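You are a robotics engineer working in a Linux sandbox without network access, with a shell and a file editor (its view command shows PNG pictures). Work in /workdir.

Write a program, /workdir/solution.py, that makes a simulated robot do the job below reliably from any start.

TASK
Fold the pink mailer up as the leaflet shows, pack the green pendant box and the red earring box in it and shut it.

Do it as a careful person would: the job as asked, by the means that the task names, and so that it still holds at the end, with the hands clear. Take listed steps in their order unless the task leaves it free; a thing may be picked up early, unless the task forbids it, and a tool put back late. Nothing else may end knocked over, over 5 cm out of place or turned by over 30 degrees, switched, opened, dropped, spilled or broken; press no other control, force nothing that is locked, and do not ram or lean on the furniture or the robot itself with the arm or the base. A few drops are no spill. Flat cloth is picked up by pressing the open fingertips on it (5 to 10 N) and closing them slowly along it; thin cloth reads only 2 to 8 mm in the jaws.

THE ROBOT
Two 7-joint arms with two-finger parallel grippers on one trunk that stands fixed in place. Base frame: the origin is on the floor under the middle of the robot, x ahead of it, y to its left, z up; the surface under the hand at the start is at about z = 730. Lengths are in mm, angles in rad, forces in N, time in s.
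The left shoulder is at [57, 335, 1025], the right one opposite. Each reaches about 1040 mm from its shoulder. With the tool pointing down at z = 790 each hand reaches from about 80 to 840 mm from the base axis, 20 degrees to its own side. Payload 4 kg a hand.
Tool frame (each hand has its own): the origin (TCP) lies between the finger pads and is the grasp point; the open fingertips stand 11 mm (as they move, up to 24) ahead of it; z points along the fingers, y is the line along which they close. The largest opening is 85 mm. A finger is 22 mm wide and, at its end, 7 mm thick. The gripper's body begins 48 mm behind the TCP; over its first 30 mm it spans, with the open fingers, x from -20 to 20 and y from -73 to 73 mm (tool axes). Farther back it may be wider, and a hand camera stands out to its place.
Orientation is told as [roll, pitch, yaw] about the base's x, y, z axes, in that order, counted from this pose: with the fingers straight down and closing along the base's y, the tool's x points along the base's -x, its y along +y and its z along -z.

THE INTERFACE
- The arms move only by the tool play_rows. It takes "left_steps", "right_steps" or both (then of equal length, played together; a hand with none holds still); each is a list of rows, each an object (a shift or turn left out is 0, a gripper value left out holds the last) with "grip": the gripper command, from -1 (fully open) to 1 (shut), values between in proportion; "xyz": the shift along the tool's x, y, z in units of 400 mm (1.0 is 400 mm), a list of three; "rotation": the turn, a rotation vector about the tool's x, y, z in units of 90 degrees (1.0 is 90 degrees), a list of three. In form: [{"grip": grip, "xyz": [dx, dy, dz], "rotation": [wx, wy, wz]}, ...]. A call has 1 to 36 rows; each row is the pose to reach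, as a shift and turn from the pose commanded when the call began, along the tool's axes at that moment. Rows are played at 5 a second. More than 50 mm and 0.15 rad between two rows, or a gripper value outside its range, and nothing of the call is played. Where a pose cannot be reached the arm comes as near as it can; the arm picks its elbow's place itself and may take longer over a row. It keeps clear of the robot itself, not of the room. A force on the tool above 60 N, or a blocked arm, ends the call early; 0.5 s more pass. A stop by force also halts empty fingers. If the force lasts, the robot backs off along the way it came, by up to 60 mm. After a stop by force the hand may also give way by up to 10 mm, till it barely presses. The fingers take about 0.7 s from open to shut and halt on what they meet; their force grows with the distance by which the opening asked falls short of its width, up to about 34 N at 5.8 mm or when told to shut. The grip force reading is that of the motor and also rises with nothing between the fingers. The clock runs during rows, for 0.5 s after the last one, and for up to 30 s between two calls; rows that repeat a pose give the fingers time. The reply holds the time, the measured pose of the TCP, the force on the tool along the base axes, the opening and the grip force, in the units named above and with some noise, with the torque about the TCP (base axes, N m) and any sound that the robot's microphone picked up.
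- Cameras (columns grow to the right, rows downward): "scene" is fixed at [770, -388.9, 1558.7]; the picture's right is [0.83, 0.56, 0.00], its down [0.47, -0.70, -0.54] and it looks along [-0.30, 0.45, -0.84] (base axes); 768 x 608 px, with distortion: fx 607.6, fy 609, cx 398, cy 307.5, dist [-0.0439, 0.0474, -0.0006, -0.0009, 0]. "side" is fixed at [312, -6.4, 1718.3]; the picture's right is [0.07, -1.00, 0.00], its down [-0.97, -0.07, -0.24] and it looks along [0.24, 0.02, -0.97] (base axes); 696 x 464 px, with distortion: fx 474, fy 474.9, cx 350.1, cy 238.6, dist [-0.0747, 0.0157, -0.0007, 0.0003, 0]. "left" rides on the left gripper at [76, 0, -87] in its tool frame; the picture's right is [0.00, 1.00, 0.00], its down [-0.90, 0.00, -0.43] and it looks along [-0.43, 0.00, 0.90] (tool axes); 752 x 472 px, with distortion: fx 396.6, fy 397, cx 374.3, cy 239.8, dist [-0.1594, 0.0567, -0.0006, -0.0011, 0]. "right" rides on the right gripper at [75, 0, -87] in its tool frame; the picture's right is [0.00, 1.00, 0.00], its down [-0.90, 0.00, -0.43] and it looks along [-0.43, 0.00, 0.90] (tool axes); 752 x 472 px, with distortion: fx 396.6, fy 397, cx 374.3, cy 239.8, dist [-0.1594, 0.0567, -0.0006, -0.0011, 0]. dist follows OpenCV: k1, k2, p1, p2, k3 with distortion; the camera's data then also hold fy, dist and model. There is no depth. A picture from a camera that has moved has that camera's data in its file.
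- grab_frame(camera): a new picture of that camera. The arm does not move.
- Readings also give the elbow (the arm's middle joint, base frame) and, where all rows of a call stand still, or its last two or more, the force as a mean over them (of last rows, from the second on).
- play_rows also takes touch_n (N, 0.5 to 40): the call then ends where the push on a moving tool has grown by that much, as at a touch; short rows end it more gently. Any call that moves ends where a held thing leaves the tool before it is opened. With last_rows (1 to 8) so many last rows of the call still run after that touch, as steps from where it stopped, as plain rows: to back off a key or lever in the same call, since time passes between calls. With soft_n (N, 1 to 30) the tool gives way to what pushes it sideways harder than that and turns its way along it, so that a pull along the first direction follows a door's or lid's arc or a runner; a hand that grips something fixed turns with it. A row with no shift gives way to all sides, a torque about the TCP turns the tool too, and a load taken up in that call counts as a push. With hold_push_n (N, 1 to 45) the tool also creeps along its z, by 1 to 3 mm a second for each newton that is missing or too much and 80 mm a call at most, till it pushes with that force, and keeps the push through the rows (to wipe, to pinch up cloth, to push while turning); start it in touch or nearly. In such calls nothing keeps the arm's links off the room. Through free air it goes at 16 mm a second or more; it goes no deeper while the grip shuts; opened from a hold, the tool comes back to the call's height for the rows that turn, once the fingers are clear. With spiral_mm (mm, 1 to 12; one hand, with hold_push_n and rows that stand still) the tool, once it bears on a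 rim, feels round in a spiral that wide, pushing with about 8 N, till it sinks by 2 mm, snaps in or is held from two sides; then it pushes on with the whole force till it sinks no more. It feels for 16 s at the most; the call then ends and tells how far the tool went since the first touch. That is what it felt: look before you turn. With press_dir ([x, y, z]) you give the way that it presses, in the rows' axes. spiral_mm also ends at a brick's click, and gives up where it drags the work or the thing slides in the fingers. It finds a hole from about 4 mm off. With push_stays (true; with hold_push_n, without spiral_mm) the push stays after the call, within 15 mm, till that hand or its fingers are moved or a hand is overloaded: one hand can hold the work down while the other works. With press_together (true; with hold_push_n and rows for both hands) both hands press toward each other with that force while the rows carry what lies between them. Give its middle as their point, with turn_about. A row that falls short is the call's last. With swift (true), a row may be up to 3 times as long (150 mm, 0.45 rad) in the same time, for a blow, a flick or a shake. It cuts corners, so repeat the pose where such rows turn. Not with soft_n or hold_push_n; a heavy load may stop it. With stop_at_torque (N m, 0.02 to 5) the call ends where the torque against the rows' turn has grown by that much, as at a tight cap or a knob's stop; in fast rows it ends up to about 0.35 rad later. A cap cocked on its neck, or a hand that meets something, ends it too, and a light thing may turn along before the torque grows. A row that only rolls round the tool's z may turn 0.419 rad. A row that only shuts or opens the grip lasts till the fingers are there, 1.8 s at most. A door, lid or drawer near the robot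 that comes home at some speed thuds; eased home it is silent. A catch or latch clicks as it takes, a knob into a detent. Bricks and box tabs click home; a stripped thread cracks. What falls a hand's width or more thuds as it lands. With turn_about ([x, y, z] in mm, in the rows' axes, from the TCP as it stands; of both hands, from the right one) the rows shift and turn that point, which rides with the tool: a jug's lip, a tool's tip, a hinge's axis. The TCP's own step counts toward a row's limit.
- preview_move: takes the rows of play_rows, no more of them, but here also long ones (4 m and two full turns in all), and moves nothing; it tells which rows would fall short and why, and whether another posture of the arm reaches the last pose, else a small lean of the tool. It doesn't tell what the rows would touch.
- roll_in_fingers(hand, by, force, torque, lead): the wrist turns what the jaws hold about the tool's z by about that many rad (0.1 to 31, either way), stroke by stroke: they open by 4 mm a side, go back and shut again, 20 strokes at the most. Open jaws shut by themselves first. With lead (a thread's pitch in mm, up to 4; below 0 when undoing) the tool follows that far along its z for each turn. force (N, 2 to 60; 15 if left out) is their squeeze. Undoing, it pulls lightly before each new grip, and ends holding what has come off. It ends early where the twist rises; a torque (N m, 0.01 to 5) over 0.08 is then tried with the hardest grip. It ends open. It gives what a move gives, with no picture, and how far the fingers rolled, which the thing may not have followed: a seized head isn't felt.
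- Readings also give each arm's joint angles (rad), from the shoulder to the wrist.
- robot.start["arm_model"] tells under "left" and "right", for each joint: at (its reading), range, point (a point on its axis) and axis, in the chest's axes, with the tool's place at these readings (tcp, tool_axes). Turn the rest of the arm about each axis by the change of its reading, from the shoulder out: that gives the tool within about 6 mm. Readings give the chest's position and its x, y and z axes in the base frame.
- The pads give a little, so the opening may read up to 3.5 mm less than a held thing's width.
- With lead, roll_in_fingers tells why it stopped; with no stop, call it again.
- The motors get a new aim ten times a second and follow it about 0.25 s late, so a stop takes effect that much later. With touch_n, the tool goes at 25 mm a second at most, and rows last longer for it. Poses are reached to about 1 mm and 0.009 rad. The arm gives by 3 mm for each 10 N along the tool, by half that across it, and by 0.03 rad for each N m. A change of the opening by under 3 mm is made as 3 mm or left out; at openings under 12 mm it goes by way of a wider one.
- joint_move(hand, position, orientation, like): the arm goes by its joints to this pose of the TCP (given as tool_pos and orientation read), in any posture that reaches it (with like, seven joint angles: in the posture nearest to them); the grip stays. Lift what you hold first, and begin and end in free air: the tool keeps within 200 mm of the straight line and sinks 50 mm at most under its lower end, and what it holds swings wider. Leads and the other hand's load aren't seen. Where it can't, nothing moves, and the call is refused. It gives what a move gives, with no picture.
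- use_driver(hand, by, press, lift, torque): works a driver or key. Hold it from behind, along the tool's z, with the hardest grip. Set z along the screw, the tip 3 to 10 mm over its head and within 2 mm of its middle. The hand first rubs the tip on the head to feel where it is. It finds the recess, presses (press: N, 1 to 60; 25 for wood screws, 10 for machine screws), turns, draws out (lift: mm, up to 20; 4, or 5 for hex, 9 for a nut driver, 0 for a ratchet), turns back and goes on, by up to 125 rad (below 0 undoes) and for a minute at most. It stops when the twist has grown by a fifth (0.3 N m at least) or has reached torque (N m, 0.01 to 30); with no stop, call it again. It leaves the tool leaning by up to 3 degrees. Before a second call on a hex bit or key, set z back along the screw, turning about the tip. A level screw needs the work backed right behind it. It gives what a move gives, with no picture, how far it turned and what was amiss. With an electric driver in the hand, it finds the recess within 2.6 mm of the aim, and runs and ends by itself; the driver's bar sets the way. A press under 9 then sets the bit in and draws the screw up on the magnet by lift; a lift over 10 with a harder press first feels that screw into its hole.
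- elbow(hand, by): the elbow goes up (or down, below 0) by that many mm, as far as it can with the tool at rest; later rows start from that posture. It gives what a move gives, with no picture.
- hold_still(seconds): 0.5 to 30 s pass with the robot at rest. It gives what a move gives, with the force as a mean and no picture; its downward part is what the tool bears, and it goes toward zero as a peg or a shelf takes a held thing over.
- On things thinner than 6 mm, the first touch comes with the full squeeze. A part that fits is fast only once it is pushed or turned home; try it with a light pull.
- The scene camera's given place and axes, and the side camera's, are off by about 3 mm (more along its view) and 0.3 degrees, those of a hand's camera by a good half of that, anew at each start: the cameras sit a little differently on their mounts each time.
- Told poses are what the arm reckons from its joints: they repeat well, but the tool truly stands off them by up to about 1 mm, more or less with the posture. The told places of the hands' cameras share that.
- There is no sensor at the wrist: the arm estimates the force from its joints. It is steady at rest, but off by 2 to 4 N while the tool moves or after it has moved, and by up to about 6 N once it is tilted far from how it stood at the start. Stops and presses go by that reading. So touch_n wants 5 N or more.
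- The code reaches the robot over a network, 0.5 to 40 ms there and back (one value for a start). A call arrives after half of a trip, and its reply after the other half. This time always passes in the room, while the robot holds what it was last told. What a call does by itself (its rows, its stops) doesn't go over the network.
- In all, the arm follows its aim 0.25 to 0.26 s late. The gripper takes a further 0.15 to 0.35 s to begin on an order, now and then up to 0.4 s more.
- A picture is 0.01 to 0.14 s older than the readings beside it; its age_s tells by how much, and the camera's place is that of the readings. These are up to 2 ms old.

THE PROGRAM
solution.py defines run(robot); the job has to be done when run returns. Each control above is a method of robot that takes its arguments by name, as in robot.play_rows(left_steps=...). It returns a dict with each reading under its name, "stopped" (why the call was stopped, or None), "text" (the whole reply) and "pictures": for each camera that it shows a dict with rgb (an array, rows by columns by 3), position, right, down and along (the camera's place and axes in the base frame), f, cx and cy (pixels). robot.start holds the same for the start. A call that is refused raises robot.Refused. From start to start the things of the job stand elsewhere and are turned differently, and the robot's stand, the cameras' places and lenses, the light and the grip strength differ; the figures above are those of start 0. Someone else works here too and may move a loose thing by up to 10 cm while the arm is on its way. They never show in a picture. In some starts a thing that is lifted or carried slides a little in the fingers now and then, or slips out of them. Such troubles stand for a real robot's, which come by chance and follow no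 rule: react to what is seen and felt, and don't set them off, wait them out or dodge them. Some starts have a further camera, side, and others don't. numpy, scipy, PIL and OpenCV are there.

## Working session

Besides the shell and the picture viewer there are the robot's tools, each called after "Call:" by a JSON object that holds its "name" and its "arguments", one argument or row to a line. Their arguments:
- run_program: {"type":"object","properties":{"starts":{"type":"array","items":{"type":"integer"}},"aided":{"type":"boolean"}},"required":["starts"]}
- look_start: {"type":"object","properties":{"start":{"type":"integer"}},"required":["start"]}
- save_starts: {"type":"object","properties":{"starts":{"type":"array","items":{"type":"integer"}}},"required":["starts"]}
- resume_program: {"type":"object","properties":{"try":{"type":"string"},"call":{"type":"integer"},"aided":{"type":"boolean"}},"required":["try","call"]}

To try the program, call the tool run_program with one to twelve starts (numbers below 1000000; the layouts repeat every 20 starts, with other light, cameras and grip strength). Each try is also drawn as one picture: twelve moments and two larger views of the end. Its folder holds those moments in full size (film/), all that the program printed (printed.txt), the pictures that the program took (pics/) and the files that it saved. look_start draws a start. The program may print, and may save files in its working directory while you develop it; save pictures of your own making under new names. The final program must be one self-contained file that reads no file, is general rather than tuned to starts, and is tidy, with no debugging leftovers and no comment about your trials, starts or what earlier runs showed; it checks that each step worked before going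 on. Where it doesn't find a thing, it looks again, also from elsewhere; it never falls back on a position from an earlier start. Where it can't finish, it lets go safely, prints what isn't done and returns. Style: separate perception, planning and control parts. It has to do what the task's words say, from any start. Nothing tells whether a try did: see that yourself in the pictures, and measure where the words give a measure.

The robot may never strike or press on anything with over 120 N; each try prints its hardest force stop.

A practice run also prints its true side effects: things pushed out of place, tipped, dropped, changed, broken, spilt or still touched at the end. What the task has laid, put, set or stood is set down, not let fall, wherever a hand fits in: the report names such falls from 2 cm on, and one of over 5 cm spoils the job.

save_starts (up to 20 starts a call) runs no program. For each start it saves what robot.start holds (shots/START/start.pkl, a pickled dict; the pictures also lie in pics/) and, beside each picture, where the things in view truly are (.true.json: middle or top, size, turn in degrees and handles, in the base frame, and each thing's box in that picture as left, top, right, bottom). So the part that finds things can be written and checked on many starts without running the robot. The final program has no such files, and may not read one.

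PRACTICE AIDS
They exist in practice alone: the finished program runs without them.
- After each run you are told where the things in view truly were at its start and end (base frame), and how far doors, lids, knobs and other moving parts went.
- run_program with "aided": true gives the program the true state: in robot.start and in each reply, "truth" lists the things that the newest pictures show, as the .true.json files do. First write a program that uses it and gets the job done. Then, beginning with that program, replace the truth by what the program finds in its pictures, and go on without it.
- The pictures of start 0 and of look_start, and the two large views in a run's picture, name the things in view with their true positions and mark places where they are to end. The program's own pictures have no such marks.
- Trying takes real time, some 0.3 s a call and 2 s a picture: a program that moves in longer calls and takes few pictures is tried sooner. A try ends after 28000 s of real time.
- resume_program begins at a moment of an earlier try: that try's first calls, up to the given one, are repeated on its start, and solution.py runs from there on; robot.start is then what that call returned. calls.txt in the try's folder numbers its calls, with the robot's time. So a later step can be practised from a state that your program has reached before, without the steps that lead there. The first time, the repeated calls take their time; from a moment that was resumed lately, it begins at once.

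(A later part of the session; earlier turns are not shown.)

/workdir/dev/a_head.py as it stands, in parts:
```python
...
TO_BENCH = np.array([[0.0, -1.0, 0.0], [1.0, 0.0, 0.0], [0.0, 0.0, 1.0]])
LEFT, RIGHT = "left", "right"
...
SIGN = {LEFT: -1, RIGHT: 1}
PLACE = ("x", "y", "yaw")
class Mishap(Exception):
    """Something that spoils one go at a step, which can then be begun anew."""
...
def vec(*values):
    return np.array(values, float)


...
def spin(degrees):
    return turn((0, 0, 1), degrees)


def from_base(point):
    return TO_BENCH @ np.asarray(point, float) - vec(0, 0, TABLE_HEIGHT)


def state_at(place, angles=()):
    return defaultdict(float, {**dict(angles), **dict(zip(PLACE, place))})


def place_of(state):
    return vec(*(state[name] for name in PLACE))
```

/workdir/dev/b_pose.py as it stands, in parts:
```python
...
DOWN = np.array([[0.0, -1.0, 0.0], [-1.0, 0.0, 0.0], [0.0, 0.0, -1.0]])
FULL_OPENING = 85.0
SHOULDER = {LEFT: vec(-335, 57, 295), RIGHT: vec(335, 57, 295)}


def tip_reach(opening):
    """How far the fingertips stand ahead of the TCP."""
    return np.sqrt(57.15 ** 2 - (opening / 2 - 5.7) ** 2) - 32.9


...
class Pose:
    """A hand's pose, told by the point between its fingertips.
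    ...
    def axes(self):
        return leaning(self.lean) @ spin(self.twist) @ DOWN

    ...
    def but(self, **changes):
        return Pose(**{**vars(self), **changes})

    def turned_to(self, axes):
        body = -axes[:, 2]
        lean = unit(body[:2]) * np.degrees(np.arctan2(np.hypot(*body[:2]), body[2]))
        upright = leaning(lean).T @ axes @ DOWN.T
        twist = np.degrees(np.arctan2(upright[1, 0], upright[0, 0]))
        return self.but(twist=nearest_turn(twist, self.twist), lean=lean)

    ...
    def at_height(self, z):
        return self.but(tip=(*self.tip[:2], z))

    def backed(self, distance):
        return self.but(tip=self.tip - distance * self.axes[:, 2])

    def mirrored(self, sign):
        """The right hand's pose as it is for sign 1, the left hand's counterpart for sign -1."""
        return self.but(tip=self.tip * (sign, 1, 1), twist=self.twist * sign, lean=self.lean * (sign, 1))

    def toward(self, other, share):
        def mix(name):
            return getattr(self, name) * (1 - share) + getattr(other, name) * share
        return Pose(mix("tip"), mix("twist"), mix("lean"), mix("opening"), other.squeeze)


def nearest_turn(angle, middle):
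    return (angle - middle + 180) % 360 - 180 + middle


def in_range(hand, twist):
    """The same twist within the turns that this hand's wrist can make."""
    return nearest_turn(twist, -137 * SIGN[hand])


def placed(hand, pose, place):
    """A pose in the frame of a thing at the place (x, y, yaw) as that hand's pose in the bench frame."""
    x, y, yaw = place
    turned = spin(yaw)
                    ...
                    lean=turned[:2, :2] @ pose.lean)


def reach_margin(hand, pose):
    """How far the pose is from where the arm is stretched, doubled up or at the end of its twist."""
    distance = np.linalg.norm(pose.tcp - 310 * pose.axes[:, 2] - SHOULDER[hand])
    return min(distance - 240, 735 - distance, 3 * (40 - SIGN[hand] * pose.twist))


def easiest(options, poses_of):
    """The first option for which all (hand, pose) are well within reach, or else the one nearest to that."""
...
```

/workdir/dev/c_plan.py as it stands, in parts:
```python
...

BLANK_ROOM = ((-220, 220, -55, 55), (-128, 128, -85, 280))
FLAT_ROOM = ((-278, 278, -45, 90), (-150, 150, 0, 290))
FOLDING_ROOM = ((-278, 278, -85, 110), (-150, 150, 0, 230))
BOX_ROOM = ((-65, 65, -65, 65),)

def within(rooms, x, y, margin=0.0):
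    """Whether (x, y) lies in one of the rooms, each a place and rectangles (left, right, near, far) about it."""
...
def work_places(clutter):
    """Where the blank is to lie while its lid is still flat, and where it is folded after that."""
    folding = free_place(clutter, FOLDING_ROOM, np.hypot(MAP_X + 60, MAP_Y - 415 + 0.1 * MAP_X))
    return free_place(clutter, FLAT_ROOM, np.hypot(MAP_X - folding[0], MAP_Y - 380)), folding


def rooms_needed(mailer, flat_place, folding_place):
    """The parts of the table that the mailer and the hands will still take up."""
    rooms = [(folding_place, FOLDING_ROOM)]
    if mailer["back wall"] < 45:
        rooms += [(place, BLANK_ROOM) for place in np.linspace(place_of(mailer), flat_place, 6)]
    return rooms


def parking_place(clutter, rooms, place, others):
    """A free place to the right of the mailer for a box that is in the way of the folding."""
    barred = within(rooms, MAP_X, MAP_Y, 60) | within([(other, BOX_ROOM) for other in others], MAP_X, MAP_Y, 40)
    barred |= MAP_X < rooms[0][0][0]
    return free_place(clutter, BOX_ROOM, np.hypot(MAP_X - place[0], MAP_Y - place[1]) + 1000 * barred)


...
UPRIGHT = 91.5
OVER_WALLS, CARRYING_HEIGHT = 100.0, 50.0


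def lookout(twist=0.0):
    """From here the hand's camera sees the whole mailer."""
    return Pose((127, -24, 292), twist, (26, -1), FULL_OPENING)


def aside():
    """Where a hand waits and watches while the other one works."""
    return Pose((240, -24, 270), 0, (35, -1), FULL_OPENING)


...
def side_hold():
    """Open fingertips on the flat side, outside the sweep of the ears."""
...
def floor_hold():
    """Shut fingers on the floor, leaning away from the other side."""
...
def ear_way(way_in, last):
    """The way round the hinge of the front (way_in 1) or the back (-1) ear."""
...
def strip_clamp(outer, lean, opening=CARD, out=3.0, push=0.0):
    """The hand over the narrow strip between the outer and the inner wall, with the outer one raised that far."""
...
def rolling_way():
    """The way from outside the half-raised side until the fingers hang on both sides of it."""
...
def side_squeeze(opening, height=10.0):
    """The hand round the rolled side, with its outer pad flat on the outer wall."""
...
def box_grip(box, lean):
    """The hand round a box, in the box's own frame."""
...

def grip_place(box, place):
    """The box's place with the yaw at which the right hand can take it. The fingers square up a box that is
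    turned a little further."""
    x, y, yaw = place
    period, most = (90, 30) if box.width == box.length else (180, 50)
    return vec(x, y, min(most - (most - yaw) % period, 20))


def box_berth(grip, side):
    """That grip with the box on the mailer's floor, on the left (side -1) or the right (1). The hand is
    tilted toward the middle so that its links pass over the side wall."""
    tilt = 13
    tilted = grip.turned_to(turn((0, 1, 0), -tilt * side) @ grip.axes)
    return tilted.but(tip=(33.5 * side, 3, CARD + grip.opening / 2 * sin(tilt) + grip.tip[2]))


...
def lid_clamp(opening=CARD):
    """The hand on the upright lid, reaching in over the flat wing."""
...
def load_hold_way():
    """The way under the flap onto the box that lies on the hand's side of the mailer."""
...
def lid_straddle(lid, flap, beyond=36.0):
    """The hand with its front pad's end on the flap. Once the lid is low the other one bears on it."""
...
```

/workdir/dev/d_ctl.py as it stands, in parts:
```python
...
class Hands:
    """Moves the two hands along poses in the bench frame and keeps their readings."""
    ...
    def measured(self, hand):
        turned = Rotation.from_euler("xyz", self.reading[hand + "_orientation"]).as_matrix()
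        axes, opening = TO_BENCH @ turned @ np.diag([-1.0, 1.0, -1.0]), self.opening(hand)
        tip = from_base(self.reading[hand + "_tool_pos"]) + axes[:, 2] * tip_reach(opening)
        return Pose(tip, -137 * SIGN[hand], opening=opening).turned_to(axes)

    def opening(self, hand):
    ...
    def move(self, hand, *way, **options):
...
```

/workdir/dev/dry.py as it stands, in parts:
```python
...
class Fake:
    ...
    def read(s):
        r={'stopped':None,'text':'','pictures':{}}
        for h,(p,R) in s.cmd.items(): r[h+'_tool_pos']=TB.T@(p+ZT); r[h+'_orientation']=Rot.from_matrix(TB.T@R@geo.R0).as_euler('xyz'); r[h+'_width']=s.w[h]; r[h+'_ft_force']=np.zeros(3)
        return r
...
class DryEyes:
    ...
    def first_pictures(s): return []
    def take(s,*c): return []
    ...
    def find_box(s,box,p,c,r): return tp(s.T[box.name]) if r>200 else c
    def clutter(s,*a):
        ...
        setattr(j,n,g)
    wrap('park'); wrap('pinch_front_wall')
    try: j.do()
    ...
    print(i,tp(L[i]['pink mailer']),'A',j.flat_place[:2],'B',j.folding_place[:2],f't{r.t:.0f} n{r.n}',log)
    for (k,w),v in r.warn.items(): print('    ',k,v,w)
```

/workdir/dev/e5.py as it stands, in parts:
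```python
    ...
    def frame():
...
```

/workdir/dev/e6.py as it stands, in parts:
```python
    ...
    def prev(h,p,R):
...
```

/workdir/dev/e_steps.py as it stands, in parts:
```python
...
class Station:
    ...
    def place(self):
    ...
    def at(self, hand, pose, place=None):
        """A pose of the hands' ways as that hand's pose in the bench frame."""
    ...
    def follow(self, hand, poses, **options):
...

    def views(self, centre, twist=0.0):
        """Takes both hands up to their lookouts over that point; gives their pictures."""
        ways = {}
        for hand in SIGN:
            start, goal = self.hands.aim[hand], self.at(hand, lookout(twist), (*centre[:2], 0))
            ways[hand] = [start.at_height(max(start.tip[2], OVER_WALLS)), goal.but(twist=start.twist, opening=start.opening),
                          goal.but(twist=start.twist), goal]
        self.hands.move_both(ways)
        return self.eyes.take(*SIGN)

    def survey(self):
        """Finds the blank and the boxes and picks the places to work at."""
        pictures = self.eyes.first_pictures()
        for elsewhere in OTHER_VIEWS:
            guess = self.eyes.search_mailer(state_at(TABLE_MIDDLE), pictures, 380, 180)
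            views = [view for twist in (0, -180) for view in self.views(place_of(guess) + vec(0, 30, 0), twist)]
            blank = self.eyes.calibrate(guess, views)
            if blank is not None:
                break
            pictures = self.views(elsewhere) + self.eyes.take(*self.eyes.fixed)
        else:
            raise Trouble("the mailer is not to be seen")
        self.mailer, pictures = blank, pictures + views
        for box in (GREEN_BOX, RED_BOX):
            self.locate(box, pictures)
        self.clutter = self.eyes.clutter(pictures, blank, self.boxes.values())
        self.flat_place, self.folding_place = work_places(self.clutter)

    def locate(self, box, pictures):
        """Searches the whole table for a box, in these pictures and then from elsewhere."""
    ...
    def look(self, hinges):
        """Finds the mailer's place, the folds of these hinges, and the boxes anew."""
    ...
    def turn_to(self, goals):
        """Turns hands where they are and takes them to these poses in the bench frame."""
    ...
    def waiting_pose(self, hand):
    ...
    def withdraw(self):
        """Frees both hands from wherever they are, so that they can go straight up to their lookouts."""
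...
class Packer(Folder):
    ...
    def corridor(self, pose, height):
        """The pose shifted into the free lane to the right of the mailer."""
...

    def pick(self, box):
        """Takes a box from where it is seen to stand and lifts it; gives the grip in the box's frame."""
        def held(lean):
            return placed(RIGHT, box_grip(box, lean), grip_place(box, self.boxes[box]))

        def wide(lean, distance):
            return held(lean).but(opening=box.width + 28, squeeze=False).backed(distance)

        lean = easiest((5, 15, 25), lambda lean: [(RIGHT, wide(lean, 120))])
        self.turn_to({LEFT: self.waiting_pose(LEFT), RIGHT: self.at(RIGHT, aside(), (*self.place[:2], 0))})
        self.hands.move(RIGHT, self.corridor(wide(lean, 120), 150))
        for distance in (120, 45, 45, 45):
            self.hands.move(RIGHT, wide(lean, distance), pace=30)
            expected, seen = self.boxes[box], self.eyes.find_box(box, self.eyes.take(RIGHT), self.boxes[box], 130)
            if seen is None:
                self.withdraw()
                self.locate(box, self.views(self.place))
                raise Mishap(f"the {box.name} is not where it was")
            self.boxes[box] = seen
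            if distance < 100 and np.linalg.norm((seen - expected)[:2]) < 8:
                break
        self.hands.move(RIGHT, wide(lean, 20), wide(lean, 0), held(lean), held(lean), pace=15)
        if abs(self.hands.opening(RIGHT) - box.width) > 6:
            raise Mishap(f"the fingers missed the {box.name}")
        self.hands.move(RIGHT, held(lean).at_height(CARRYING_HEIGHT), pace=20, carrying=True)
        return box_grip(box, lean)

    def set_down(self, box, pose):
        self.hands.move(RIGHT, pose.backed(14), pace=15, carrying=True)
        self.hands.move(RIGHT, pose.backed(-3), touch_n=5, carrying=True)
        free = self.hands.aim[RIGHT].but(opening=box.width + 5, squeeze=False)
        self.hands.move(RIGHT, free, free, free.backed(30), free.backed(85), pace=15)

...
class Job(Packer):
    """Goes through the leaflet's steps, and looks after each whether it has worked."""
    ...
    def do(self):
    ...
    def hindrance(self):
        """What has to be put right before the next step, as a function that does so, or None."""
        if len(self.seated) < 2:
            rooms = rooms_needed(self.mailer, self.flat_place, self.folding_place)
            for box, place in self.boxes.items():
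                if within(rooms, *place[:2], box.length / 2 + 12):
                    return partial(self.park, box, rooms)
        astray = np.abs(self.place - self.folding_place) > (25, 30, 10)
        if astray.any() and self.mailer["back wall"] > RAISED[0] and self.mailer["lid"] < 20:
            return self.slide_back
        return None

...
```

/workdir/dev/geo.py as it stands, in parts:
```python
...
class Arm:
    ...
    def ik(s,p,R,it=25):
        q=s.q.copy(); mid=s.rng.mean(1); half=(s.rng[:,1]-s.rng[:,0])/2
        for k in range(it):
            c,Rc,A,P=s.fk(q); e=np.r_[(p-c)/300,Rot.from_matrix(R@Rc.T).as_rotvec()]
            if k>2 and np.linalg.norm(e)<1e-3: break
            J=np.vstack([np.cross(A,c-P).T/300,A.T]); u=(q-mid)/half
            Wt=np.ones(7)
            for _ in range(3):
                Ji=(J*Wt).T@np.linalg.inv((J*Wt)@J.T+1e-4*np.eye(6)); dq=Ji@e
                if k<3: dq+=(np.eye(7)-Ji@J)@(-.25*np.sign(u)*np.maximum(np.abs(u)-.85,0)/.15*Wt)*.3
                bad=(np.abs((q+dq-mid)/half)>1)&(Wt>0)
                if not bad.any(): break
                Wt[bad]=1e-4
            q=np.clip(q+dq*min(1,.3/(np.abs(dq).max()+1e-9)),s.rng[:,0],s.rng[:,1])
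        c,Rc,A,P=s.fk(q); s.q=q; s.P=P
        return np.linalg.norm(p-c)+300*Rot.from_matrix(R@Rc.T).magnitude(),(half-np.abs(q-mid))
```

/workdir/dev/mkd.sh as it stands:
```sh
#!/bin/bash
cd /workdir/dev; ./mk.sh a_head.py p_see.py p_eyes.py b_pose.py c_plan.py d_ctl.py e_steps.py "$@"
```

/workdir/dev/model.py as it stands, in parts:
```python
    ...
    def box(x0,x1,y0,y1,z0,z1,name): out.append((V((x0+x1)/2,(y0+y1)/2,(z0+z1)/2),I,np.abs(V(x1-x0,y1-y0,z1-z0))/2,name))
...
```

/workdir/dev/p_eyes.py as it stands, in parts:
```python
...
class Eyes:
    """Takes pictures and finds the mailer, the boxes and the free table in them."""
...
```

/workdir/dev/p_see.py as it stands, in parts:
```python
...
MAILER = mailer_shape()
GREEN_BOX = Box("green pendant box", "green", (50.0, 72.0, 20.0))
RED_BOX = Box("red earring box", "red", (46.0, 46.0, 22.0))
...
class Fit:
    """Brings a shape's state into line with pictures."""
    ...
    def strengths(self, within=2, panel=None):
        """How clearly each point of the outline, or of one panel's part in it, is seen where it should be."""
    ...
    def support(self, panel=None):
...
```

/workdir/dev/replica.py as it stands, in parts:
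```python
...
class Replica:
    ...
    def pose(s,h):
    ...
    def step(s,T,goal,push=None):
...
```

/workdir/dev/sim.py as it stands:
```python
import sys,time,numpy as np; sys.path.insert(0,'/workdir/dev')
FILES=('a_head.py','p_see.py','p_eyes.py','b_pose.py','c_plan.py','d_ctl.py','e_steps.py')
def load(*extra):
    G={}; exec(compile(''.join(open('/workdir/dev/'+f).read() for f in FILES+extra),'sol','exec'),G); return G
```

```bash
cd /workdir/dev; python3 - <<'E'
import pickle
st=pickle.load(open('../shots/19/start.pkl','rb')); print(list(st))
s=open('d_ctl.py').read()
s=s.replace('''        return Pose(tip, -137 * SIGN[hand], opening=opening).turned_to(axes)
''','''        rough_twist = SIGN[hand] * (np.degrees(self.reading[hand + "_joint angles"][6]) - MIDDLE_TWIST)
        return Pose(tip, rough_twist, opening=opening).turned_to(axes)
''')
open('d_ctl.py','w').write(s)
s=open('b_pose.py').read()
s=s.replace("FULL_OPENING = 85.0\n","FULL_OPENING = 85.0\nMIDDLE_TWIST = 137.0\n").replace("nearest_turn(twist, -137 * SIGN[hand])","nearest_turn(twist, -MIDDLE_TWIST * SIGN[hand])")
open('b_pose.py','w').write(s)
s=open('e_steps.py').read()
s=s.replace('''        pictures = self.eyes.first_pictures()
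''','''        pictures = self.eyes.first_pictures()
        self.turn_to({hand: pose.but(twist=-180 * SIGN[hand]) for hand, pose in self.hands.aim.items()})
''').replace("for twist in (0, -180) for view","for twist in (-180, 0) for view")
open('e_steps.py','w').write(s)
s=open('c_plan.py').read()
s=s.replace("100.0, 50.0","100.0, 54.0")
open('c_plan.py','w').write(s)
s=open('dry.py').read()
s=s.replace("r[h+'_ft_force']=np.zeros(3)","r[h+'_ft_force']=np.zeros(3); r[h+'_joint angles']=s.arm[h].q")
s=s.replace("""    for (k,w),v in r.warn.items(): print('    ',k,v,w)""","""    K={}
    for (k,w),v in r.warn.items():
        if 'shirt' in k and v>12 or k=='hands' and 'crease' in w and v>7: continue
        K.setdefault(k,[]).append((v,w))
    for k,l in list(K.items())[:7]: print('    ',k,len(l),[f"{v} {w.split('/')[0]}" for v,w in l[:3]])""")
open('dry.py','w').write(s)
E
(python3 dry.py 0 1 2 3 4 5 6 7 8 9 > /tmp/d1.txt 2>&1 & python3 dry.py 10 11 12 13 14 15 16 17 18 19 > /tmp/d2.txt 2>&1; wait); cat /tmp/d1.txt /tmp/d2.txt | sed 's/array(//g; s/pinch_front_wall//g' | cut -c1-170
```

```text
['stopped', 'text', 't', 'left_tool_pos', 'left_orientation', 'left_ft_force', 'left_torque', 'left_width', 'left_grasp_force', 'left_joint angles', 'left_elbow', 'right_tool_pos', 'right_orientation', 'right_ft_force', 'right_torque', 'right_width', 'right_grasp_force', 'right_joint angles', 'right_elbow', 'chest position', 'chest axes', 'pictures', 'arm_model']
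0 [-122.  476.  -44.] A [-68. 380.] B [-68. 422.] t560 n200 [('red', [280., 668.])), ('', ('left', 0))]
     r shirt 1 ['9.34 park:1344']
1 [-69. 406. -27.] A [-68. 380.] B [-68. 422.] t576 n212 [('gre', [214., 656.])), ('red', [322., 620.])), ('', ('left', 0))]
     l j7 1 ['0.03 survey:1006']
     r shirt 1 ['0.5 park:1344']
2 [-44. 532.   5.] A [-32. 404.] B [-32. 446.] t560 n200 [('red', [340., 728.])), ('', ('left', 0))]
     l tray 1 ['18.56 fold_ears:1197']
3 [-101.  339.   15.] A [-68. 380.] B [-68. 422.] t574 n212 [('gre', [142., 596.])), ('red', [250., 596.])), ('', ('left', 0))]
     l j7 1 ['0.0 survey:1006']
     r shirt 1 ['11.57 park:1344']
     r plate 5 ['10.29 raise_front_wall:1108', '9.26 raise_front_wall:1110', '14.12 raise_front_wall:1110']
4 [-232.  383.  -16.] A [-218.  380.] B [-218.  434.] t577 n212 [('gre', [ 34., 620.])), ('red', [142., 620.])), ('', ('right', 30))]
     r shirt 1 ['8.22 park:1344']
     r j7 1 ['0.0 fold_ears:1192']
     r IK 1 ['383.6 fold_ears:1192']
     r j6 1 ['0.0 fold_ears:1192']
5 [-219.  342.  -27.] A [-170.  380.] B [-170.  434.] t576 n212 [('gre', [ 70., 608.])), ('red', [178., 572.])), ('', ('right', 30))]
     l j7 1 ['0.02 survey:1006']
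     r plate 2 ['7.06 raise_back_wall:1154', '13.77 raise_back_wall:1154']
     r IK 1 ['347.48 overbend_walls:1176']
     r j7 1 ['0.0 overbend_walls:1176']
     r j6 1 ['0.0 overbend_walls:1176']
     l leaflet 2 ['16.12 overbend_walls:1185', '11.21 overbend_walls:1187']
6 [ 13. 354. -10.] A [-32. 380.] B [-32. 416.] t575 n212 [('gre', [250., 596.])), ('red', [358., 572.])), ('', ('left', 0))]
     l j7 16 ['0.01 survey:1006', '0.01 park:1344', '0.0 look:1032']
     r shirt 1 ['0.5 park:1344']
     l IK 24 ['276.93 look:1032', '60.56 overbend_walls:1176', '257.85 fold_ears:1192']
     l j3 17 ['0.0 fold_ears:1192', '0.0 fold_ears:1197', '0.0 fold_ears:1198']
     l j1 12 ['0.0 fold_ears:1192', '0.0 fold_ears:1197', '0.0 fold_ears:1199']
     l tray 1 ['18.56 fold_ears:1197']
     l j6 2 ['0.0 fold_flap_and_left_wing:1271', '0.0 fold_flap_and_left_wing:1271']
7 [-137.  438.   21.] A [-116.  380.] B [-116.  428.] t559 n200 [('red', [220., 668.])), ('', ('left', 0))]
     r shirt 1 ['0.0 park:1344']
8 [-283.  495.   -7.] A [-218.  380.] B [-218.  434.] t543 n188 [('', ('right', 30))]
9 [-170.  467.    5.] A [-116.  404.] B [-116.  446.] t560 n200 [('red', [208., 722.])), ('', ('left', 0))]
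10 [-21. 558.  43.] A [-32. 404.] B [-32. 446.] t562 n200 [('red', [346., 722.])), ('', ('left', 0))]
     r shirt 1 ['10.22 park:1344']
     l tray 1 ['18.56 fold_ears:1197']
11 [-48. 323.  20.] A [-68. 380.] B [-68. 422.] t560 n200 [('red', [256., 596.])), ('', ('left', 0))]
     l j7 2 ['0.0 survey:1006', '0.03 look:1032']
     r j7 1 ['0.0 park:1344']
     l plate 5 ['13.86 raise_front_wall:1108', '12.5 raise_front_wall:1110', '17.23 raise_front_wall:1110']
12 [-173.  411.   -7.] A [-218.  380.] B [-218.  434.] t557 n200 [('red', [160., 626.])), ('', ('right', 30))]
     r shirt 1 ['0.5 park:1344']
13 [-91. 385. -15.] A [-68. 380.] B [-68. 422.] t574 n212 [('gre', [172., 626.])), ('red', [280., 620.])), ('', ('left', 0))]
     l j7 1 ['0.0 survey:1006']
14 [-156.  411.  -20.] A [-116.  380.] B [-116.  428.] t576 n212 [('gre', [130., 638.])), ('red', [238., 620.])), ('', ('right', 15))]
15 [-189.  429.  -29.] A [-116.  380.] B [-116.  428.] t575 n212 [('gre', [130., 644.])), ('red', [238., 620.])), ('', ('left', 0))]
     r shirt 1 ['7.41 park:1344']
16 [-122.  543.  -12.] A [-68. 404.] B [-68. 446.] t543 n188 [('', ('left', 0))]
     r shirt 1 ['9.22 pack:1351']
17 [-122.  368.  -30.] A [-68. 380.] B [-68. 422.] t577 n212 [('gre', [166., 644.])), ('red', [274., 620.])), ('', ('right', 15))]
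     r shirt 1 ['9.5 park:1344']
18 [-125.  426.    6.] A [-116.  380.] B [-116.  428.] t558 n200 [('red', [226., 668.])), ('', ('left', 0))]
     l j7 1 ['0.02 survey:1006']
19 [-264.  361.  -21.] A [-218.  380.] B [-218.  434.] t579 n212 [('gre', [ 22., 620.])), ('red', [130., 620.])), ('', ('right', 30))]
     l j7 1 ['0.03 survey:1006']
```

```bash
cd /workdir/dev; cat > k1.py <<'E'
from sim import *
import geo
G=load(); globals().update(G); TB=TO_BENCH; ZT=vec(0,0,730)
def q_at(h,pose):
    a=geo.Arm(h,18); p0=Pose((200*SIGN[h],500,290),0,opening=85); mid=p0.but(twist=-137*SIGN[h])
    for A,B in((p0,mid),(mid,pose.but(twist=mid.twist))):
        for u in np.linspace(0,1,12): P=A.toward(B,u); e,m=a.ik(TB.T@(P.tcp+ZT),TB.T@P.axes)
    q=a.q.copy(); q[6]+=np.radians(pose.twist-mid.twist)*SIGN[h]; return q,e
for name,P in(('lookout0',lookout()),('lookout-270',lookout(-270)),('aside',aside()),('floor',floor_hold()),('side_hold',side_hold()),('ear',ear_way(1,150)[-1]),('earb',ear_way(-1,150)[-1]),('clamp',lid_clamp()),('crease',strip_clamp(16,-27)),('roll',rolling_way()[0]),('squeeze',side_squeeze(9)),('load',load_hold_way()[-1]),('lid',lid_straddle(40,120)),('lidtop',lid_straddle(90,70))):
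    print(f'{name:12}',end='')
    for h in SIGN:
        for B in((-283,495),(-218,434),(-116,428),(-32,416),(13,354)):
            q,e=q_at(h,placed(h,P.mirrored(SIGN[h]),(*B,0))); print(f'{np.degrees(q[6]):5.0f}{"!" if e>1 else " "}',end='')
        print(' |',end='')
    print()
E
python3 k1.py
```

```text
lookout0      210   210   197   185   179  |  138   142   159   174   184  |
lookout-270   -60   -60   -73   -85   -91  | -132  -128  -111   -96   -86  |
aside         221   226   220   213   214  |  165   178   195   207   218  |
floor         -79   -87  -105  -120  -132  | -143  -145  -136  -128  -126  |
side_hold     -54   -54   -65   -77   -83  | -118  -113   -99   -85   -75  |
ear           222   225   221   216   216  |  177   186   199   211   223  |
earb          235   240   232   220   212  |  171   177   194   210   221  |
clamp         -54   -50   -55   -59   -55  | -100   -90   -75   -64   -50  |
crease        137   123   118   114   105  |  130!  115   114   113   106  |
roll          233   240   241   243   256  |  208   221   238   245   258  |
squeeze       173   161   144   132   119  |  122   118   122   127   123  |
load          -99  -115  -138  -152  -168  | -155  -162  -160  -157  -164  |
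lid           -94  -105  -123  -136  -148  | -147  -152  -147  -142  -144  |
lidtop        -94  -103  -117  -128  -138  | -139! -144  -140  -134  -134  |
```

```bash
cd /workdir/dev; grep -h "" ../runs/043_start3/printed.txt | cut -c1-150; python3 - <<'E'
s=open('c_plan.py').read()
s=s.replace("BLANK_ROOM = ((-220, 220, -55, 55), (-128, 128, -85, 280))","BLANK_ROOM = ((-220, 220, -55, 55), (-128, 128, -85, 205), (-68, 68, 0, 280))")
s=s.replace("BOX_ROOM =","HANDS_ROOM = ((-262, 262, -85, 60), (-190, 190, 0, 100), (-150, 150, 0, 190))\nBOX_ROOM =")
s=s.replace("rooms = [(folding_place, FOLDING_ROOM)]","rooms = [(folding_place, HANDS_ROOM)]")
s=s.replace("MAP_Y - 415 + 0.1 * MAP_X","MAP_Y - 412 + 0.05 * MAP_X").replace("within(rooms, MAP_X, MAP_Y, 60)","within(rooms, MAP_X, MAP_Y, 65)")
s=s.replace("def lookout(twist=0.0):","def lookout(twist=-30.0):").replace("Pose((240, -24, 270), 0, (35, -1)","Pose((240, -24, 270), -50, (35, -1)")
a=s.index('def grip_place'); b=s.index('def box_berth')
s=s[:a]+'''def grip_turn(box, place, clutter):
    """The yaw at which the right hand has most room to take a box."""
    def crowding(yaw):
        return clutter[within([((*place[:2], yaw), ((-90, 90, -25, 25),))], MAP_X, MAP_Y)].sum() + abs(yaw) / 30

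    period = 90 if box.width == box.length else 180
    return min([yaw for yaw in place[2] % period + np.arange(-270, 90, period) if -135 <= yaw < 45], key=crowding)


'''+s[b:]
open('c_plan.py','w').write(s)
s=open('b_pose.py').read()
s=s.replace('''    """How far the pose is from where the arm is stretched, doubled up or at the end of its twist."""
    distance = np.linalg.norm(pose.tcp - 310 * pose.axes[:, 2] - SHOULDER[hand])
    return min(distance - 240, 735 - distance, 3 * (40 - SIGN[hand] * pose.twist))''','''    """How far the pose is from where the arm is stretched or doubled up, or the hand meets the robot's stand."""
    distance = np.linalg.norm(pose.tcp - 310 * pose.axes[:, 2] - SHOULDER[hand])
    return min(distance - 240, 735 - distance, (pose.tcp - 110 * pose.axes[:, 2])[1] - 165)''')
open('b_pose.py','w').write(s)
s=open('e_steps.py').read()
s=s.replace("def views(self, centre, twist=0.0):","def views(self, centre, pose=lookout()):").replace("self.at(hand, lookout(twist), (*centre[:2], 0))","self.at(hand, pose, (*centre[:2], 0))")
s=s.replace("for twist in (-180, 0) for view in self.views(place_of(guess) + vec(0, 30, 0), twist)]","for pose in (lookout(-180), lookout()) for view in self.views(place_of(guess) + vec(0, 30, 0), pose)]")
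s=s.replace("box.length / 2 + 12","np.hypot(box.width, box.length) / 2 + 4")
a=s.index('    def pick(self, box):'); b=s.index('    def set_down')
s=s[:a]+'''    def pick(self, box):
        """Takes a box from where it is seen to stand and lifts it; gives the grip in the box's frame. The
        fingers square up a box that is turned further than the wrist can follow."""
        def held(lean):
            yaw = min(grip_turn(box, self.boxes[box], self.clutter), 20)
            return placed(RIGHT, box_grip(box, lean), (*self.boxes[box][:2], yaw))

        def wide(lean, distance):
            return held(lean).but(opening=box.width + 20, squeeze=False).backed(distance)

        lean = easiest((5, 15, 25), lambda lean: [(RIGHT, wide(lean, 120))])
        self.turn_to({LEFT: self.waiting_pose(LEFT), RIGHT: self.at(RIGHT, aside(), (*self.place[:2], 0))})
        self.hands.move(RIGHT, self.corridor(wide(lean, 120), 150))
        for distance in (120, 45, 45, 45):
            self.hands.move(RIGHT, wide(lean, distance), pace=30)
            expected, seen = self.boxes[box], self.eyes.find_box(box, self.eyes.take(RIGHT), self.boxes[box], 130)
            if seen is None:
                self.withdraw()
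                self.locate(box, self.views(self.place))
                raise Mishap(f"the {box.name} is not where it was")
            self.boxes[box] = seen
            if distance < 100 and np.linalg.norm((seen - expected)[:2]) < 8:
                break
        self.hands.move(RIGHT, wide(lean, 25), wide(lean, 0), held(lean), held(lean), pace=15)
        if abs(self.hands.opening(RIGHT) - box.width) > 6:
            raise Mishap(f"the fingers missed the {box.name}")
        self.hands.move(RIGHT, held(lean).at_height(CARRYING_HEIGHT), pace=20, carrying=True)
        return box_grip(box, lean)

'''+s[b:]
open('e_steps.py','w').write(s)
s=open('geo.py').read()
s=s.replace("if k<3: dq+=(np.eye(7)-Ji@J)@(-.25*np.sign(u)*np.maximum(np.abs(u)-.85,0)/.15*Wt)*.3","if k<3: dq+=(np.eye(7)-Ji@J)@((-.25*np.sign(u)*np.maximum(np.abs(u)-.85,0)/.15-.3*q*np.array([0,0,1,0,0,0,0]))*Wt)*.3")
open('geo.py','w').write(s)
E
cat > dry.sh <<'E'
(python3 dry.py 0 1 2 3 4 5 6 7 8 9 > /tmp/d1.txt 2>&1 & python3 dry.py 10 11 12 13 14 15 16 17 18 19 > /tmp/d2.txt 2>&1; wait); cat /tmp/d1.txt /tmp/d2.txt | sed "s/array(//g; s/pinch_front_wall//g; s/[()']//g" | cut -c1-150
E
bash dry.sh
```

```text
held #3 t9 L[-38,32,4|0,3,44] R[-26,-138,40|0,0,0]  |-101 339 15 w0,0
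ajar #7 t16 L[-38,32,4|0,3,44] R[-26,-138,0|-0,0,3] front=11 |-101 339 15 w0,0
done #12 t29 L[-39,33,32|1,1,-2] R[-26,-110,85|-1,0,0] front=63 |-102 338 15 w0,0
0 [-122.  476.  -44.] A [-68. 380.] B [-68. 416.] t554 n200 [red, [280., 668.], , left, 0]
     r j7 2 [0.0 fold_ears:1194, 0.02 roll_side:1243]
     l j7 6 [0.0 fold_ears:1194, 0.02 fold_ears:1199, 0.02 crease_side:1218]
1 [-69. 406. -27.] A [-68. 380.] B [-68. 416.] t552 n200 [red, [298., 620.], , left, 0]
     r j7 2 [0.0 fold_ears:1194, 0.02 roll_side:1243]
     l j7 6 [0.0 fold_ears:1194, 0.02 fold_ears:1199, 0.02 crease_side:1218]
2 [-44. 532.   5.] A [-32. 404.] B [-32. 446.] t552 n200 [red, [340., 728.], , left, 0]
     r j7 5 [0.03 fold_ears:1194, 0.02 roll_side:1243, 0.02 pack:1355]
     l j7 4 [0.0 fold_ears:1194, 0.02 crease_side:1218, 0.0 roll_side:1243]
     l tray 1 [18.56 fold_ears:1199]
3 [-101.  339.   15.] A [-68. 380.] B [-68. 416.] t551 n200 [red, [244., 572.], , left, 0]
     r j7 2 [0.0 fold_ears:1194, 0.02 roll_side:1243]
     l j7 6 [0.0 fold_ears:1194, 0.02 fold_ears:1199, 0.02 crease_side:1218]
4 [-232.  383.  -16.] A [-218.  380.] B [-218.  422.] t555 n200 [red, [106., 620.], , right, 30]
     l j7 19 [0.02 survey:1008, 0.0 park:1348, 0.0 look:1034]
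     r j7 3 [0.03 fold_ears:1194, 0.02 roll_side:1243, 0.01 fold_right_wing:1284]
5 [-219.  342.  -27.] A [-170.  380.] B [-170.  422.] t552 n200 [red, [166., 572.], , right, 30]
     l j7 20 [0.0 survey:1008, 0.0 park:1348, 0.0 look:1034]
     r plate 2 [7.06 raise_back_wall:1156, 13.77 raise_back_wall:1156]
     r j7 3 [0.01 fold_ears:1194, 0.03 roll_side:1243, 0.0 fold_right_wing:1284]
6 [ 13. 354. -10.] A [-32. 380.] B [-32. 416.] t551 n200 [red, [328., 572.], , left, 0]
     r j7 6 [0.02 fold_ears:1194, 0.02 crease_side:1218, 0.01 roll_side:1243]
     l j7 4 [0.0 fold_ears:1194, 0.01 crease_side:1218, 0.02 look:1034]
     l tray 1 [18.56 fold_ears:1199]
7 [-137.  438.   21.] A [-116.  380.] B [-116.  416.] t535 n188 [, left, 0]
     r j7 3 [0.01 fold_ears:1194, 0.0 fold_right_wing:1284, 0.01 fold_right_wing:1284]
     l j7 10 [0.0 fold_ears:1194, 0.01 fold_ears:1199, 0.02 fold_ears:1200]
8 [-283.  495.   -7.] A [-218.  380.] B [-218.  422.] t536 n188 [, right, 30]
     l j7 19 [0.03 survey:1008, 0.02 raise_front_wall:1110, 0.02 raise_back_wall:1156]
     r j7 3 [0.03 fold_ears:1194, 0.02 roll_side:1243, 0.01 fold_right_wing:1284]
     r stretch 2 [729.19 pack:1355, 735.11 pack:1355]
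     r IK 1 [1.69 pack:1355]
     r j4 1 [0.0 pack:1355]
9 [-170.  467.    5.] A [-116.  404.] B [-116.  446.] t535 n188 [, left, 0]
     r j7 4 [0.01 fold_ears:1194, 0.02 roll_side:1243, 0.0 fold_right_wing:1284]
     l j7 10 [0.0 fold_ears:1194, 0.0 fold_ears:1199, 0.02 fold_ears:1201]
     r IK 2 [9.94 pack:1355, 15.25 pack:1355]
     r stretch 4 [732.32 pack:1355, 734.79 pack:1355, 731.4 pack:1355]
10 [-21. 558.  43.] A [-32. 404.] B [-32. 446.] t555 n200 [red, [346., 722.], , left, 0]
     r j7 5 [0.03 fold_ears:1194, 0.02 roll_side:1243, 0.01 pack:1355]
     l j7 4 [0.0 fold_ears:1194, 0.02 crease_side:1218, 0.0 roll_side:1243]
     l tray 1 [18.56 fold_ears:1199]
11 [-48. 323.  20.] A [-68. 380.] B [-68. 416.] t555 n200 [red, [250., 572.], , left, 0]
     l plate 5 [13.86 raise_front_wall:1110, 12.5 raise_front_wall:1112, 17.23 raise_front_wall:1112]
     r j7 2 [0.0 fold_ears:1194, 0.02 roll_side:1243]
     l j7 6 [0.0 fold_ears:1194, 0.02 fold_ears:1199, 0.02 crease_side:1218]
12 [-173.  411.   -7.] A [-218.  380.] B [-218.  422.] t530 n188 [, right, 30]
     l j7 19 [0.02 survey:1008, 0.02 raise_front_wall:1110, 0.0 look:1034]
     r j7 3 [0.03 fold_ears:1194, 0.02 roll_side:1243, 0.01 fold_right_wing:1284]
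13 [-91. 385. -15.] A [-68. 380.] B [-68. 416.] t550 n200 [red, [250., 620.], , left, 0]
     r j7 2 [0.0 fold_ears:1194, 0.02 roll_side:1243]
     l j7 6 [0.0 fold_ears:1194, 0.02 fold_ears:1199, 0.02 crease_side:1218]
14 [-156.  411.  -20.] A [-116.  380.] B [-116.  416.] t551 n200 [red, [208., 620.], , right, 15]
     l j7 11 [0.0 look:1034, 0.02 raise_front_wall:1110, 0.0 fold_ears:1194]
     r j7 3 [0.01 fold_ears:1194, 0.0 fold_right_wing:1284, 0.01 fold_right_wing:1284]
15 [-189.  429.  -29.] A [-116.  380.] B [-116.  416.] t553 n200 [red, [202., 620.], , left, 0]
     l j7 13 [0.02 survey:1008, 0.02 park:1348, 0.0 look:1034]
     r j7 3 [0.01 fold_ears:1194, 0.0 fold_right_wing:1284, 0.01 fold_right_wing:1284]
16 [-122.  543.  -12.] A [-68. 404.] B [-68. 446.] t536 n188 [, left, 0]
     l j7 7 [0.0 fold_ears:1194, 0.02 fold_ears:1199, 0.01 crease_side:1227]
     r j7 3 [0.01 roll_side:1243, 0.0 fold_right_wing:1284, 0.01 fold_right_wing:1284]
17 [-122.  368.  -30.] A [-68. 380.] B [-68. 416.] t555 n200 [red, [244., 620.], , right, 15]
     r j7 2 [0.0 fold_ears:1194, 0.02 roll_side:1243]
     l j7 6 [0.0 fold_ears:1194, 0.02 fold_ears:1199, 0.02 crease_side:1218]
18 [-125.  426.    6.] A [-116.  380.] B [-116.  416.] t532 n188 [, left, 0]
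     r j7 3 [0.01 fold_ears:1194, 0.0 fold_right_wing:1284, 0.01 fold_right_wing:1284]
     l j7 10 [0.0 fold_ears:1194, 0.01 fold_ears:1199, 0.02 fold_ears:1200]
19 [-264.  361.  -21.] A [-218.  380.] B [-218.  422.] t574 n212 [gre, [ -2., 602.], red, [106., 620.], , right, 30]
     l j7 17 [0.02 park:1348, 0.0 look:1034, 0.01 raise_back_wall:1156]
     r j7 3 [0.03 fold_ears:1194, 0.02 roll_side:1243, 0.01 fold_right_wing:1284]
```

```bash
cd /workdir/dev; df -h /workdir | tail -1; sed -i "s/w.split('\/')\[0\]/w[-60:] if 'IK' in k else w.split('\/')[0]/; s/if 'shirt' in k and v>12/if 'j7' in k or 'tray' in k and v>17 or 'shirt' in k and v>12/" dry.py; python3 dry.py 8 9 | cut -c1-250
cat > dev_log.py <<'E'


import pickle, sys, time
NAMES = {'front wall': 'front wall', 'back wall': 'back wall', 'lid': 'lid', 'tuck flap': 'flap'}
for _s in SIGN:
    for _a, _b in (('front ear',) * 2, ('back ear',) * 2, ('outer wall',) * 2, ('wall top', 'strip'), ('inner wall',) * 2, ('lid wing', 'wing')): NAMES[f'{_s} {_a}'] = f'{_s} {_b}'
ab = lambda n: {'front wall': 'front', 'back wall': 'back'}.get(n) or (''.join(w[0] for w in n.replace(' wall', '').split()).upper() if ' ' in n else n)
fmt = lambda v, d=0: ','.join(f'{x:.{d}f}' for x in v)
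LOG = open('log.txt', 'w', buffering=1)
def log(*a): print(*a, file=LOG)
def where():
    f, out = sys._getframe(2), []
    while f:
        if f.f_code.co_name not in ('do', 'perform', 'call', 'play', 'move', 'move_both', 'follow', 'run', 'g', '<listcomp>', '<dictcomp>', 'take', 'note') and f.f_globals is globals(): out.append((f.f_code.co_name, f.f_lineno))
        f = f.f_back
    return f'{out[-1][0]}:{out[-1][1]}' + ('/' + out[0][0] if len(out) > 1 else '') if out else '?'
class Spy:
    def __init__(s, robot):
        s.r, s.start, s.Refused, s.truth, s.fresh, s.n, s.prev, s.job, s.pics, s.lastplace = robot, robot.start, robot.Refused, {}, {}, 0, {}, None, 0, {}; s.note(robot.start)
    def note(s, r):
        t = r.get('truth')
        if t:
            if isinstance(t, dict): t = t.get('things', [])
            s.fresh = {x['name']: x for x in t}; s.truth.update(s.fresh)
        s.t = r.get('t', 0)
        return r
    def angles(s): return {NAMES[n[12:]]: t['now'] for n, t in s.truth.items() if n.startswith('pink mailer ') and n[12:] in NAMES}
    def place(s, n='pink mailer'):
        if n not in s.truth: return vec(0, 0, 0)
        t = s.truth[n]; return vec(*from_base(t['centre'])[:2], (t['yaw'] + 270) % 360 - 180)
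    def state(s): return state_at(s.place(), s.angles())
    def __getattr__(s, n):
        f = getattr(s.r, n)
        def g(**k):
            r = s.note(f(**k)); s.n += 1
            if n == 'grab_frame': s.pics += 1; return r
            ex = [l[:110] for l in r.get('text', '').split('\n') if any(w in l for w in ('heard', 'short', 'reach'))]
            P = s.place(); R = spin(-P[2]); o = ''
            for h in SIGN:
                if n == 'hold_still' or h + '_steps' in k or abs(r[h + '_ft_force'][2]) > 8:
                    a = TO_BENCH @ Rotation.from_euler('xyz', r[h + '_orientation']).as_matrix() @ np.diag([-1., 1, -1]); w = min(max(r[h + '_width'], 0), 85)
                    o += f" {h[0].upper()}[{fmt(R @ (from_base(r[h + '_tool_pos']) + a[:, 2] * tip_reach(w) - vec(*P[:2], 0)))}|{fmt(R @ TO_BENCH @ r[h + '_ft_force'])}|w{w:.0f}|j{fmt(np.degrees(r[h + '_joint angles'])[[2, 6]])}]"
            ch = {m: a for m, a in sorted(s.angles().items()) if abs(a - s.prev.get(m, 0)) > 1.5}; s.prev.update(ch)
            o += ' ' + ' '.join(f'{ab(m)}={a:.0f}' for m, a in ch.items())
            for m in ('pink mailer', GREEN_BOX.name, RED_BOX.name):
                if m in s.truth and np.abs(s.place(m) - s.lastplace.get(m, 999)).max() > 1.5:
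                    s.lastplace[m] = s.place(m); o += f" @{m[0]}{fmt(s.place(m))}" + (f" z{s.truth[m]['centre'][2] - 730:.0f}" if m[0] != 'p' else '') + (f" tilt{s.truth[m]['tilt']}" if s.truth[m]['tilt'] else '')
            log(f'#{s.n} t{s.t:.0f} {where()}{o}' + (f" STOP {r['stopped'][:75]}" if r.get('stopped') else '') + (f' {ex}' if ex else ''))
            return r
        return g
class DevEyes(Eyes):
    """logs perception against the truth; with HELP it hands out the truth where perception is off"""
    def __init__(s, spy): Eyes.__init__(s, spy); s.spy, s.records, s.aided = spy, [], bool(spy.truth); s.help = HELP and s.aided
    def first_pictures(s):
        P = Eyes.first_pictures(s)
        for p in P: p.no = (0, p.camera)
        return P
    def take(s, *cameras):
        out = []
        for c in cameras: p = Eyes.take(s, c)[0]; p.no = (s.spy.pics, c); out.append(p)
        return out
    def record(s, kind, pictures, **k):
        s.records.append(dict(kind=kind, n=s.spy.n, where=where(), pics=[p.no for p in pictures], truth=dict(s.spy.state()), fresh=list(s.spy.fresh), offsets=dict(s.offsets),
                              boxes={b.name: s.spy.place(b.name) for b in (GREEN_BOX, RED_BOX)}, **k))
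        pickle.dump(s.records, open('records.pkl', 'wb'))
    def calibrate(s, blank, pictures):
        s.record('calibrate', pictures, state=dict(blank)); got = Eyes.calibrate(s, blank, pictures)
        log('  CAL', None if got is None else fmt(place_of(got) - s.spy.place(), 1), [fmt(o, 2) for o in s.offsets.values()])
        return got
    def follow_mailer(s, state, pictures, hinges=()):
        t0 = time.process_time(); s.record('follow', pictures, state=dict(state), hinges=list(hinges)); got = Eyes.follow_mailer(s, state, pictures, hinges); T = s.spy.state()
        if got is None: log('  LOOK none'); return T if s.help else None
        e = place_of(got) - place_of(T); bad = [m for m in list(MAILER.panels)[1:] if abs(got[m] - T[m]) > 7]
        log(f'  LOOK err {fmt(e, 1)} sup {Fit(MAILER, got, pictures, s.offsets).support():.2f}', ' '.join(f'{ab(m)}={got[m]:.0f}/{T[m]:.0f}' for m in dict.fromkeys([*hinges, *bad])), f'{time.process_time() - t0:.1f}s')
        if s.help:
            if np.abs(e).max() > 3.5: got.update(zip(PLACE, place_of(T))); print('SUB place', s.spy.n, fmt(e, 1))
            for m in hinges:
                if abs(got[m] - T[m]) > 5 and 'strip' not in m and 'inner' not in m or abs(got[m] - T[m]) > 15: print('SUB', s.spy.n, ab(m), round(got[m]), round(T[m])); got[m] = T[m]
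            for m in bad:
                if m not in hinges: got[m] = T[m]
        return got
    def has_moved(s, state, pictures):
        s.record('moved', pictures, state=dict(state)); got = Eyes.has_moved(s, state, pictures); e = place_of(state) - s.spy.place(); st = Fit(MAILER, state, pictures, s.offsets).strengths(within=9)
        log(f'  CONFIRM {got} err {fmt(e, 1)} n{len(st)} m{st.mean() if len(st) else 0:.2f}'); real = np.abs(e).max() > 6
        if s.help and real != got: print('SUB moved', s.spy.n, got, fmt(e)); return real
        return got
    def find_box(s, box, pictures, centre, reach):
        s.record('box', pictures, box=box.name, centre=centre, reach=reach); got = Eyes.find_box(s, box, pictures, centre, reach); T = s.spy.place(box.name); per = 90 if box is RED_BOX else 180
        e = None if got is None else vec(*(got - T)[:2], (got[2] - T[2] + per / 2) % per - per / 2)
        log('  BOX', box.name[:3], None if e is None else fmt(e, 1))
        if s.help and (e is None or np.abs(e[:2]).max() > 6 or abs(e[2]) > 10) and box.name in s.spy.truth and 'lid' not in where() and 'wing' not in where():
            return T
        return got
class DevJob(Job):
    def perform(s, step):
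        log('=====', step.name); Job.perform(s, step); print(f'ok {step.name} #{s.eyes.spy.n}') if VERBOSE else 0
    def survey(s):
        Job.survey(s); log('A', s.flat_place, 'B', s.folding_place); cv2.imwrite('clutter.png', cv2.resize(255 - s.clutter[::-1] * 255., None, fx=2, fy=2, interpolation=0))
        pickle.dump((s.clutter, s.flat_place, s.folding_place, dict(s.eyes.offsets)), open('survey.pkl', 'wb'))
HELP, VERBOSE, RESUME = True, False, None
def run(robot):
    spy = Spy(robot); job = DevJob(Hands(spy), DevEyes(spy))
    try:
        if RESUME:
            job.clutter, job.flat_place, job.folding_place, off = pickle.load(open(f'/workdir/runs/{RESUME[0]}/survey.pkl', 'rb')); job.eyes.offsets.update(off); job.seated = set(RESUME[2])
            job.eyes.take(*SIGN); job.mailer = spy.state(); job.boxes = {b: spy.place(b.name) for b in (GREEN_BOX, RED_BOX)}; job.look(()); del job.steps[:RESUME[1]]; job.survey = lambda: 0
        job.do()
    except (Trouble, Mishap) as trouble:
        job.withdraw(); print(f"Stopped: {trouble}. #{spy.n} t{spy.t:.0f}")
    else: print(f"Done #{spy.n} t{spy.t:.0f}")
    if spy.truth: job.eyes.take(*SIGN); print(' '.join(f'{ab(m)}={a:.0f}' for m, a in sorted(spy.angles().items())), fmt(spy.place()))
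E
./mkd.sh dev_log.py
```

```text
/dev/vda        252G  1.9G   80G   3% /
8 [-283.  495.   -7.] A [-218.  380.] B [-218.  422.] t536 n188 [('pinch_front_wall', ('right', 30))]
     r stretch 2 ['729.19 pack:1355', '735.11 pack:1355']
     r IK 1 ['1.69 pack:1355/pick:1325']
     r j4 1 ['0.0 pack:1355']
9 [-170.  467.    5.] A [-116.  404.] B [-116.  446.] t535 n188 [('pinch_front_wall', ('left', 0))]
     r IK 2 ['9.94 pack:1355/pick:1323', '15.25 pack:1355/pick:1325']
     r stretch 4 ['732.32 pack:1355', '734.79 pack:1355', '731.4 pack:1355']
ok
```

```bash
cd /workdir/dev; python3 - <<'E'
s=open('e_steps.py').read()
s=s.replace('''        lean = easiest((5, 15, 25), lambda lean: [(RIGHT, wide(lean, 120))])
''','''        lean = easiest((5, 15, 25), lambda lean: [(RIGHT, wide(lean, 50))])
        view = wide(lean, 0).but(lean=(0, -20)).backed(130)
''').replace('''        self.hands.move(RIGHT, self.corridor(wide(lean, 120), 150))
        for distance in (120, 45, 45, 45):
            self.hands.move(RIGHT, wide(lean, distance), pace=30)
''','''        self.hands.move(RIGHT, self.corridor(view, 150), view)
        for near in (False, True, True, True):
            if near:
                self.hands.move(RIGHT, wide(lean, 50), pace=25)
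''').replace("if distance < 100 and np.linalg","if near and np.linalg")
open('e_steps.py','w').write(s)
E
python3 dry.py 8 9 2 | cut -c1-250; ./mkd.sh dev_log.py
```

```text
8 [-283.  495.   -7.] A [-218.  380.] B [-218.  422.] t535 n186 [('pinch_front_wall', ('right', 30))]
9 [-170.  467.    5.] A [-116.  404.] B [-116.  446.] t535 n186 [('pinch_front_wall', ('left', 0))]
     r stretch 3 ['734.36 pack:1357', '732.32 pack:1357', '732.01 pack:1357']
2 [-44. 532.   5.] A [-32. 404.] B [-32. 446.] t551 n197 [('red', array([340., 728.])), ('pinch_front_wall', ('left', 0))]
ok
```

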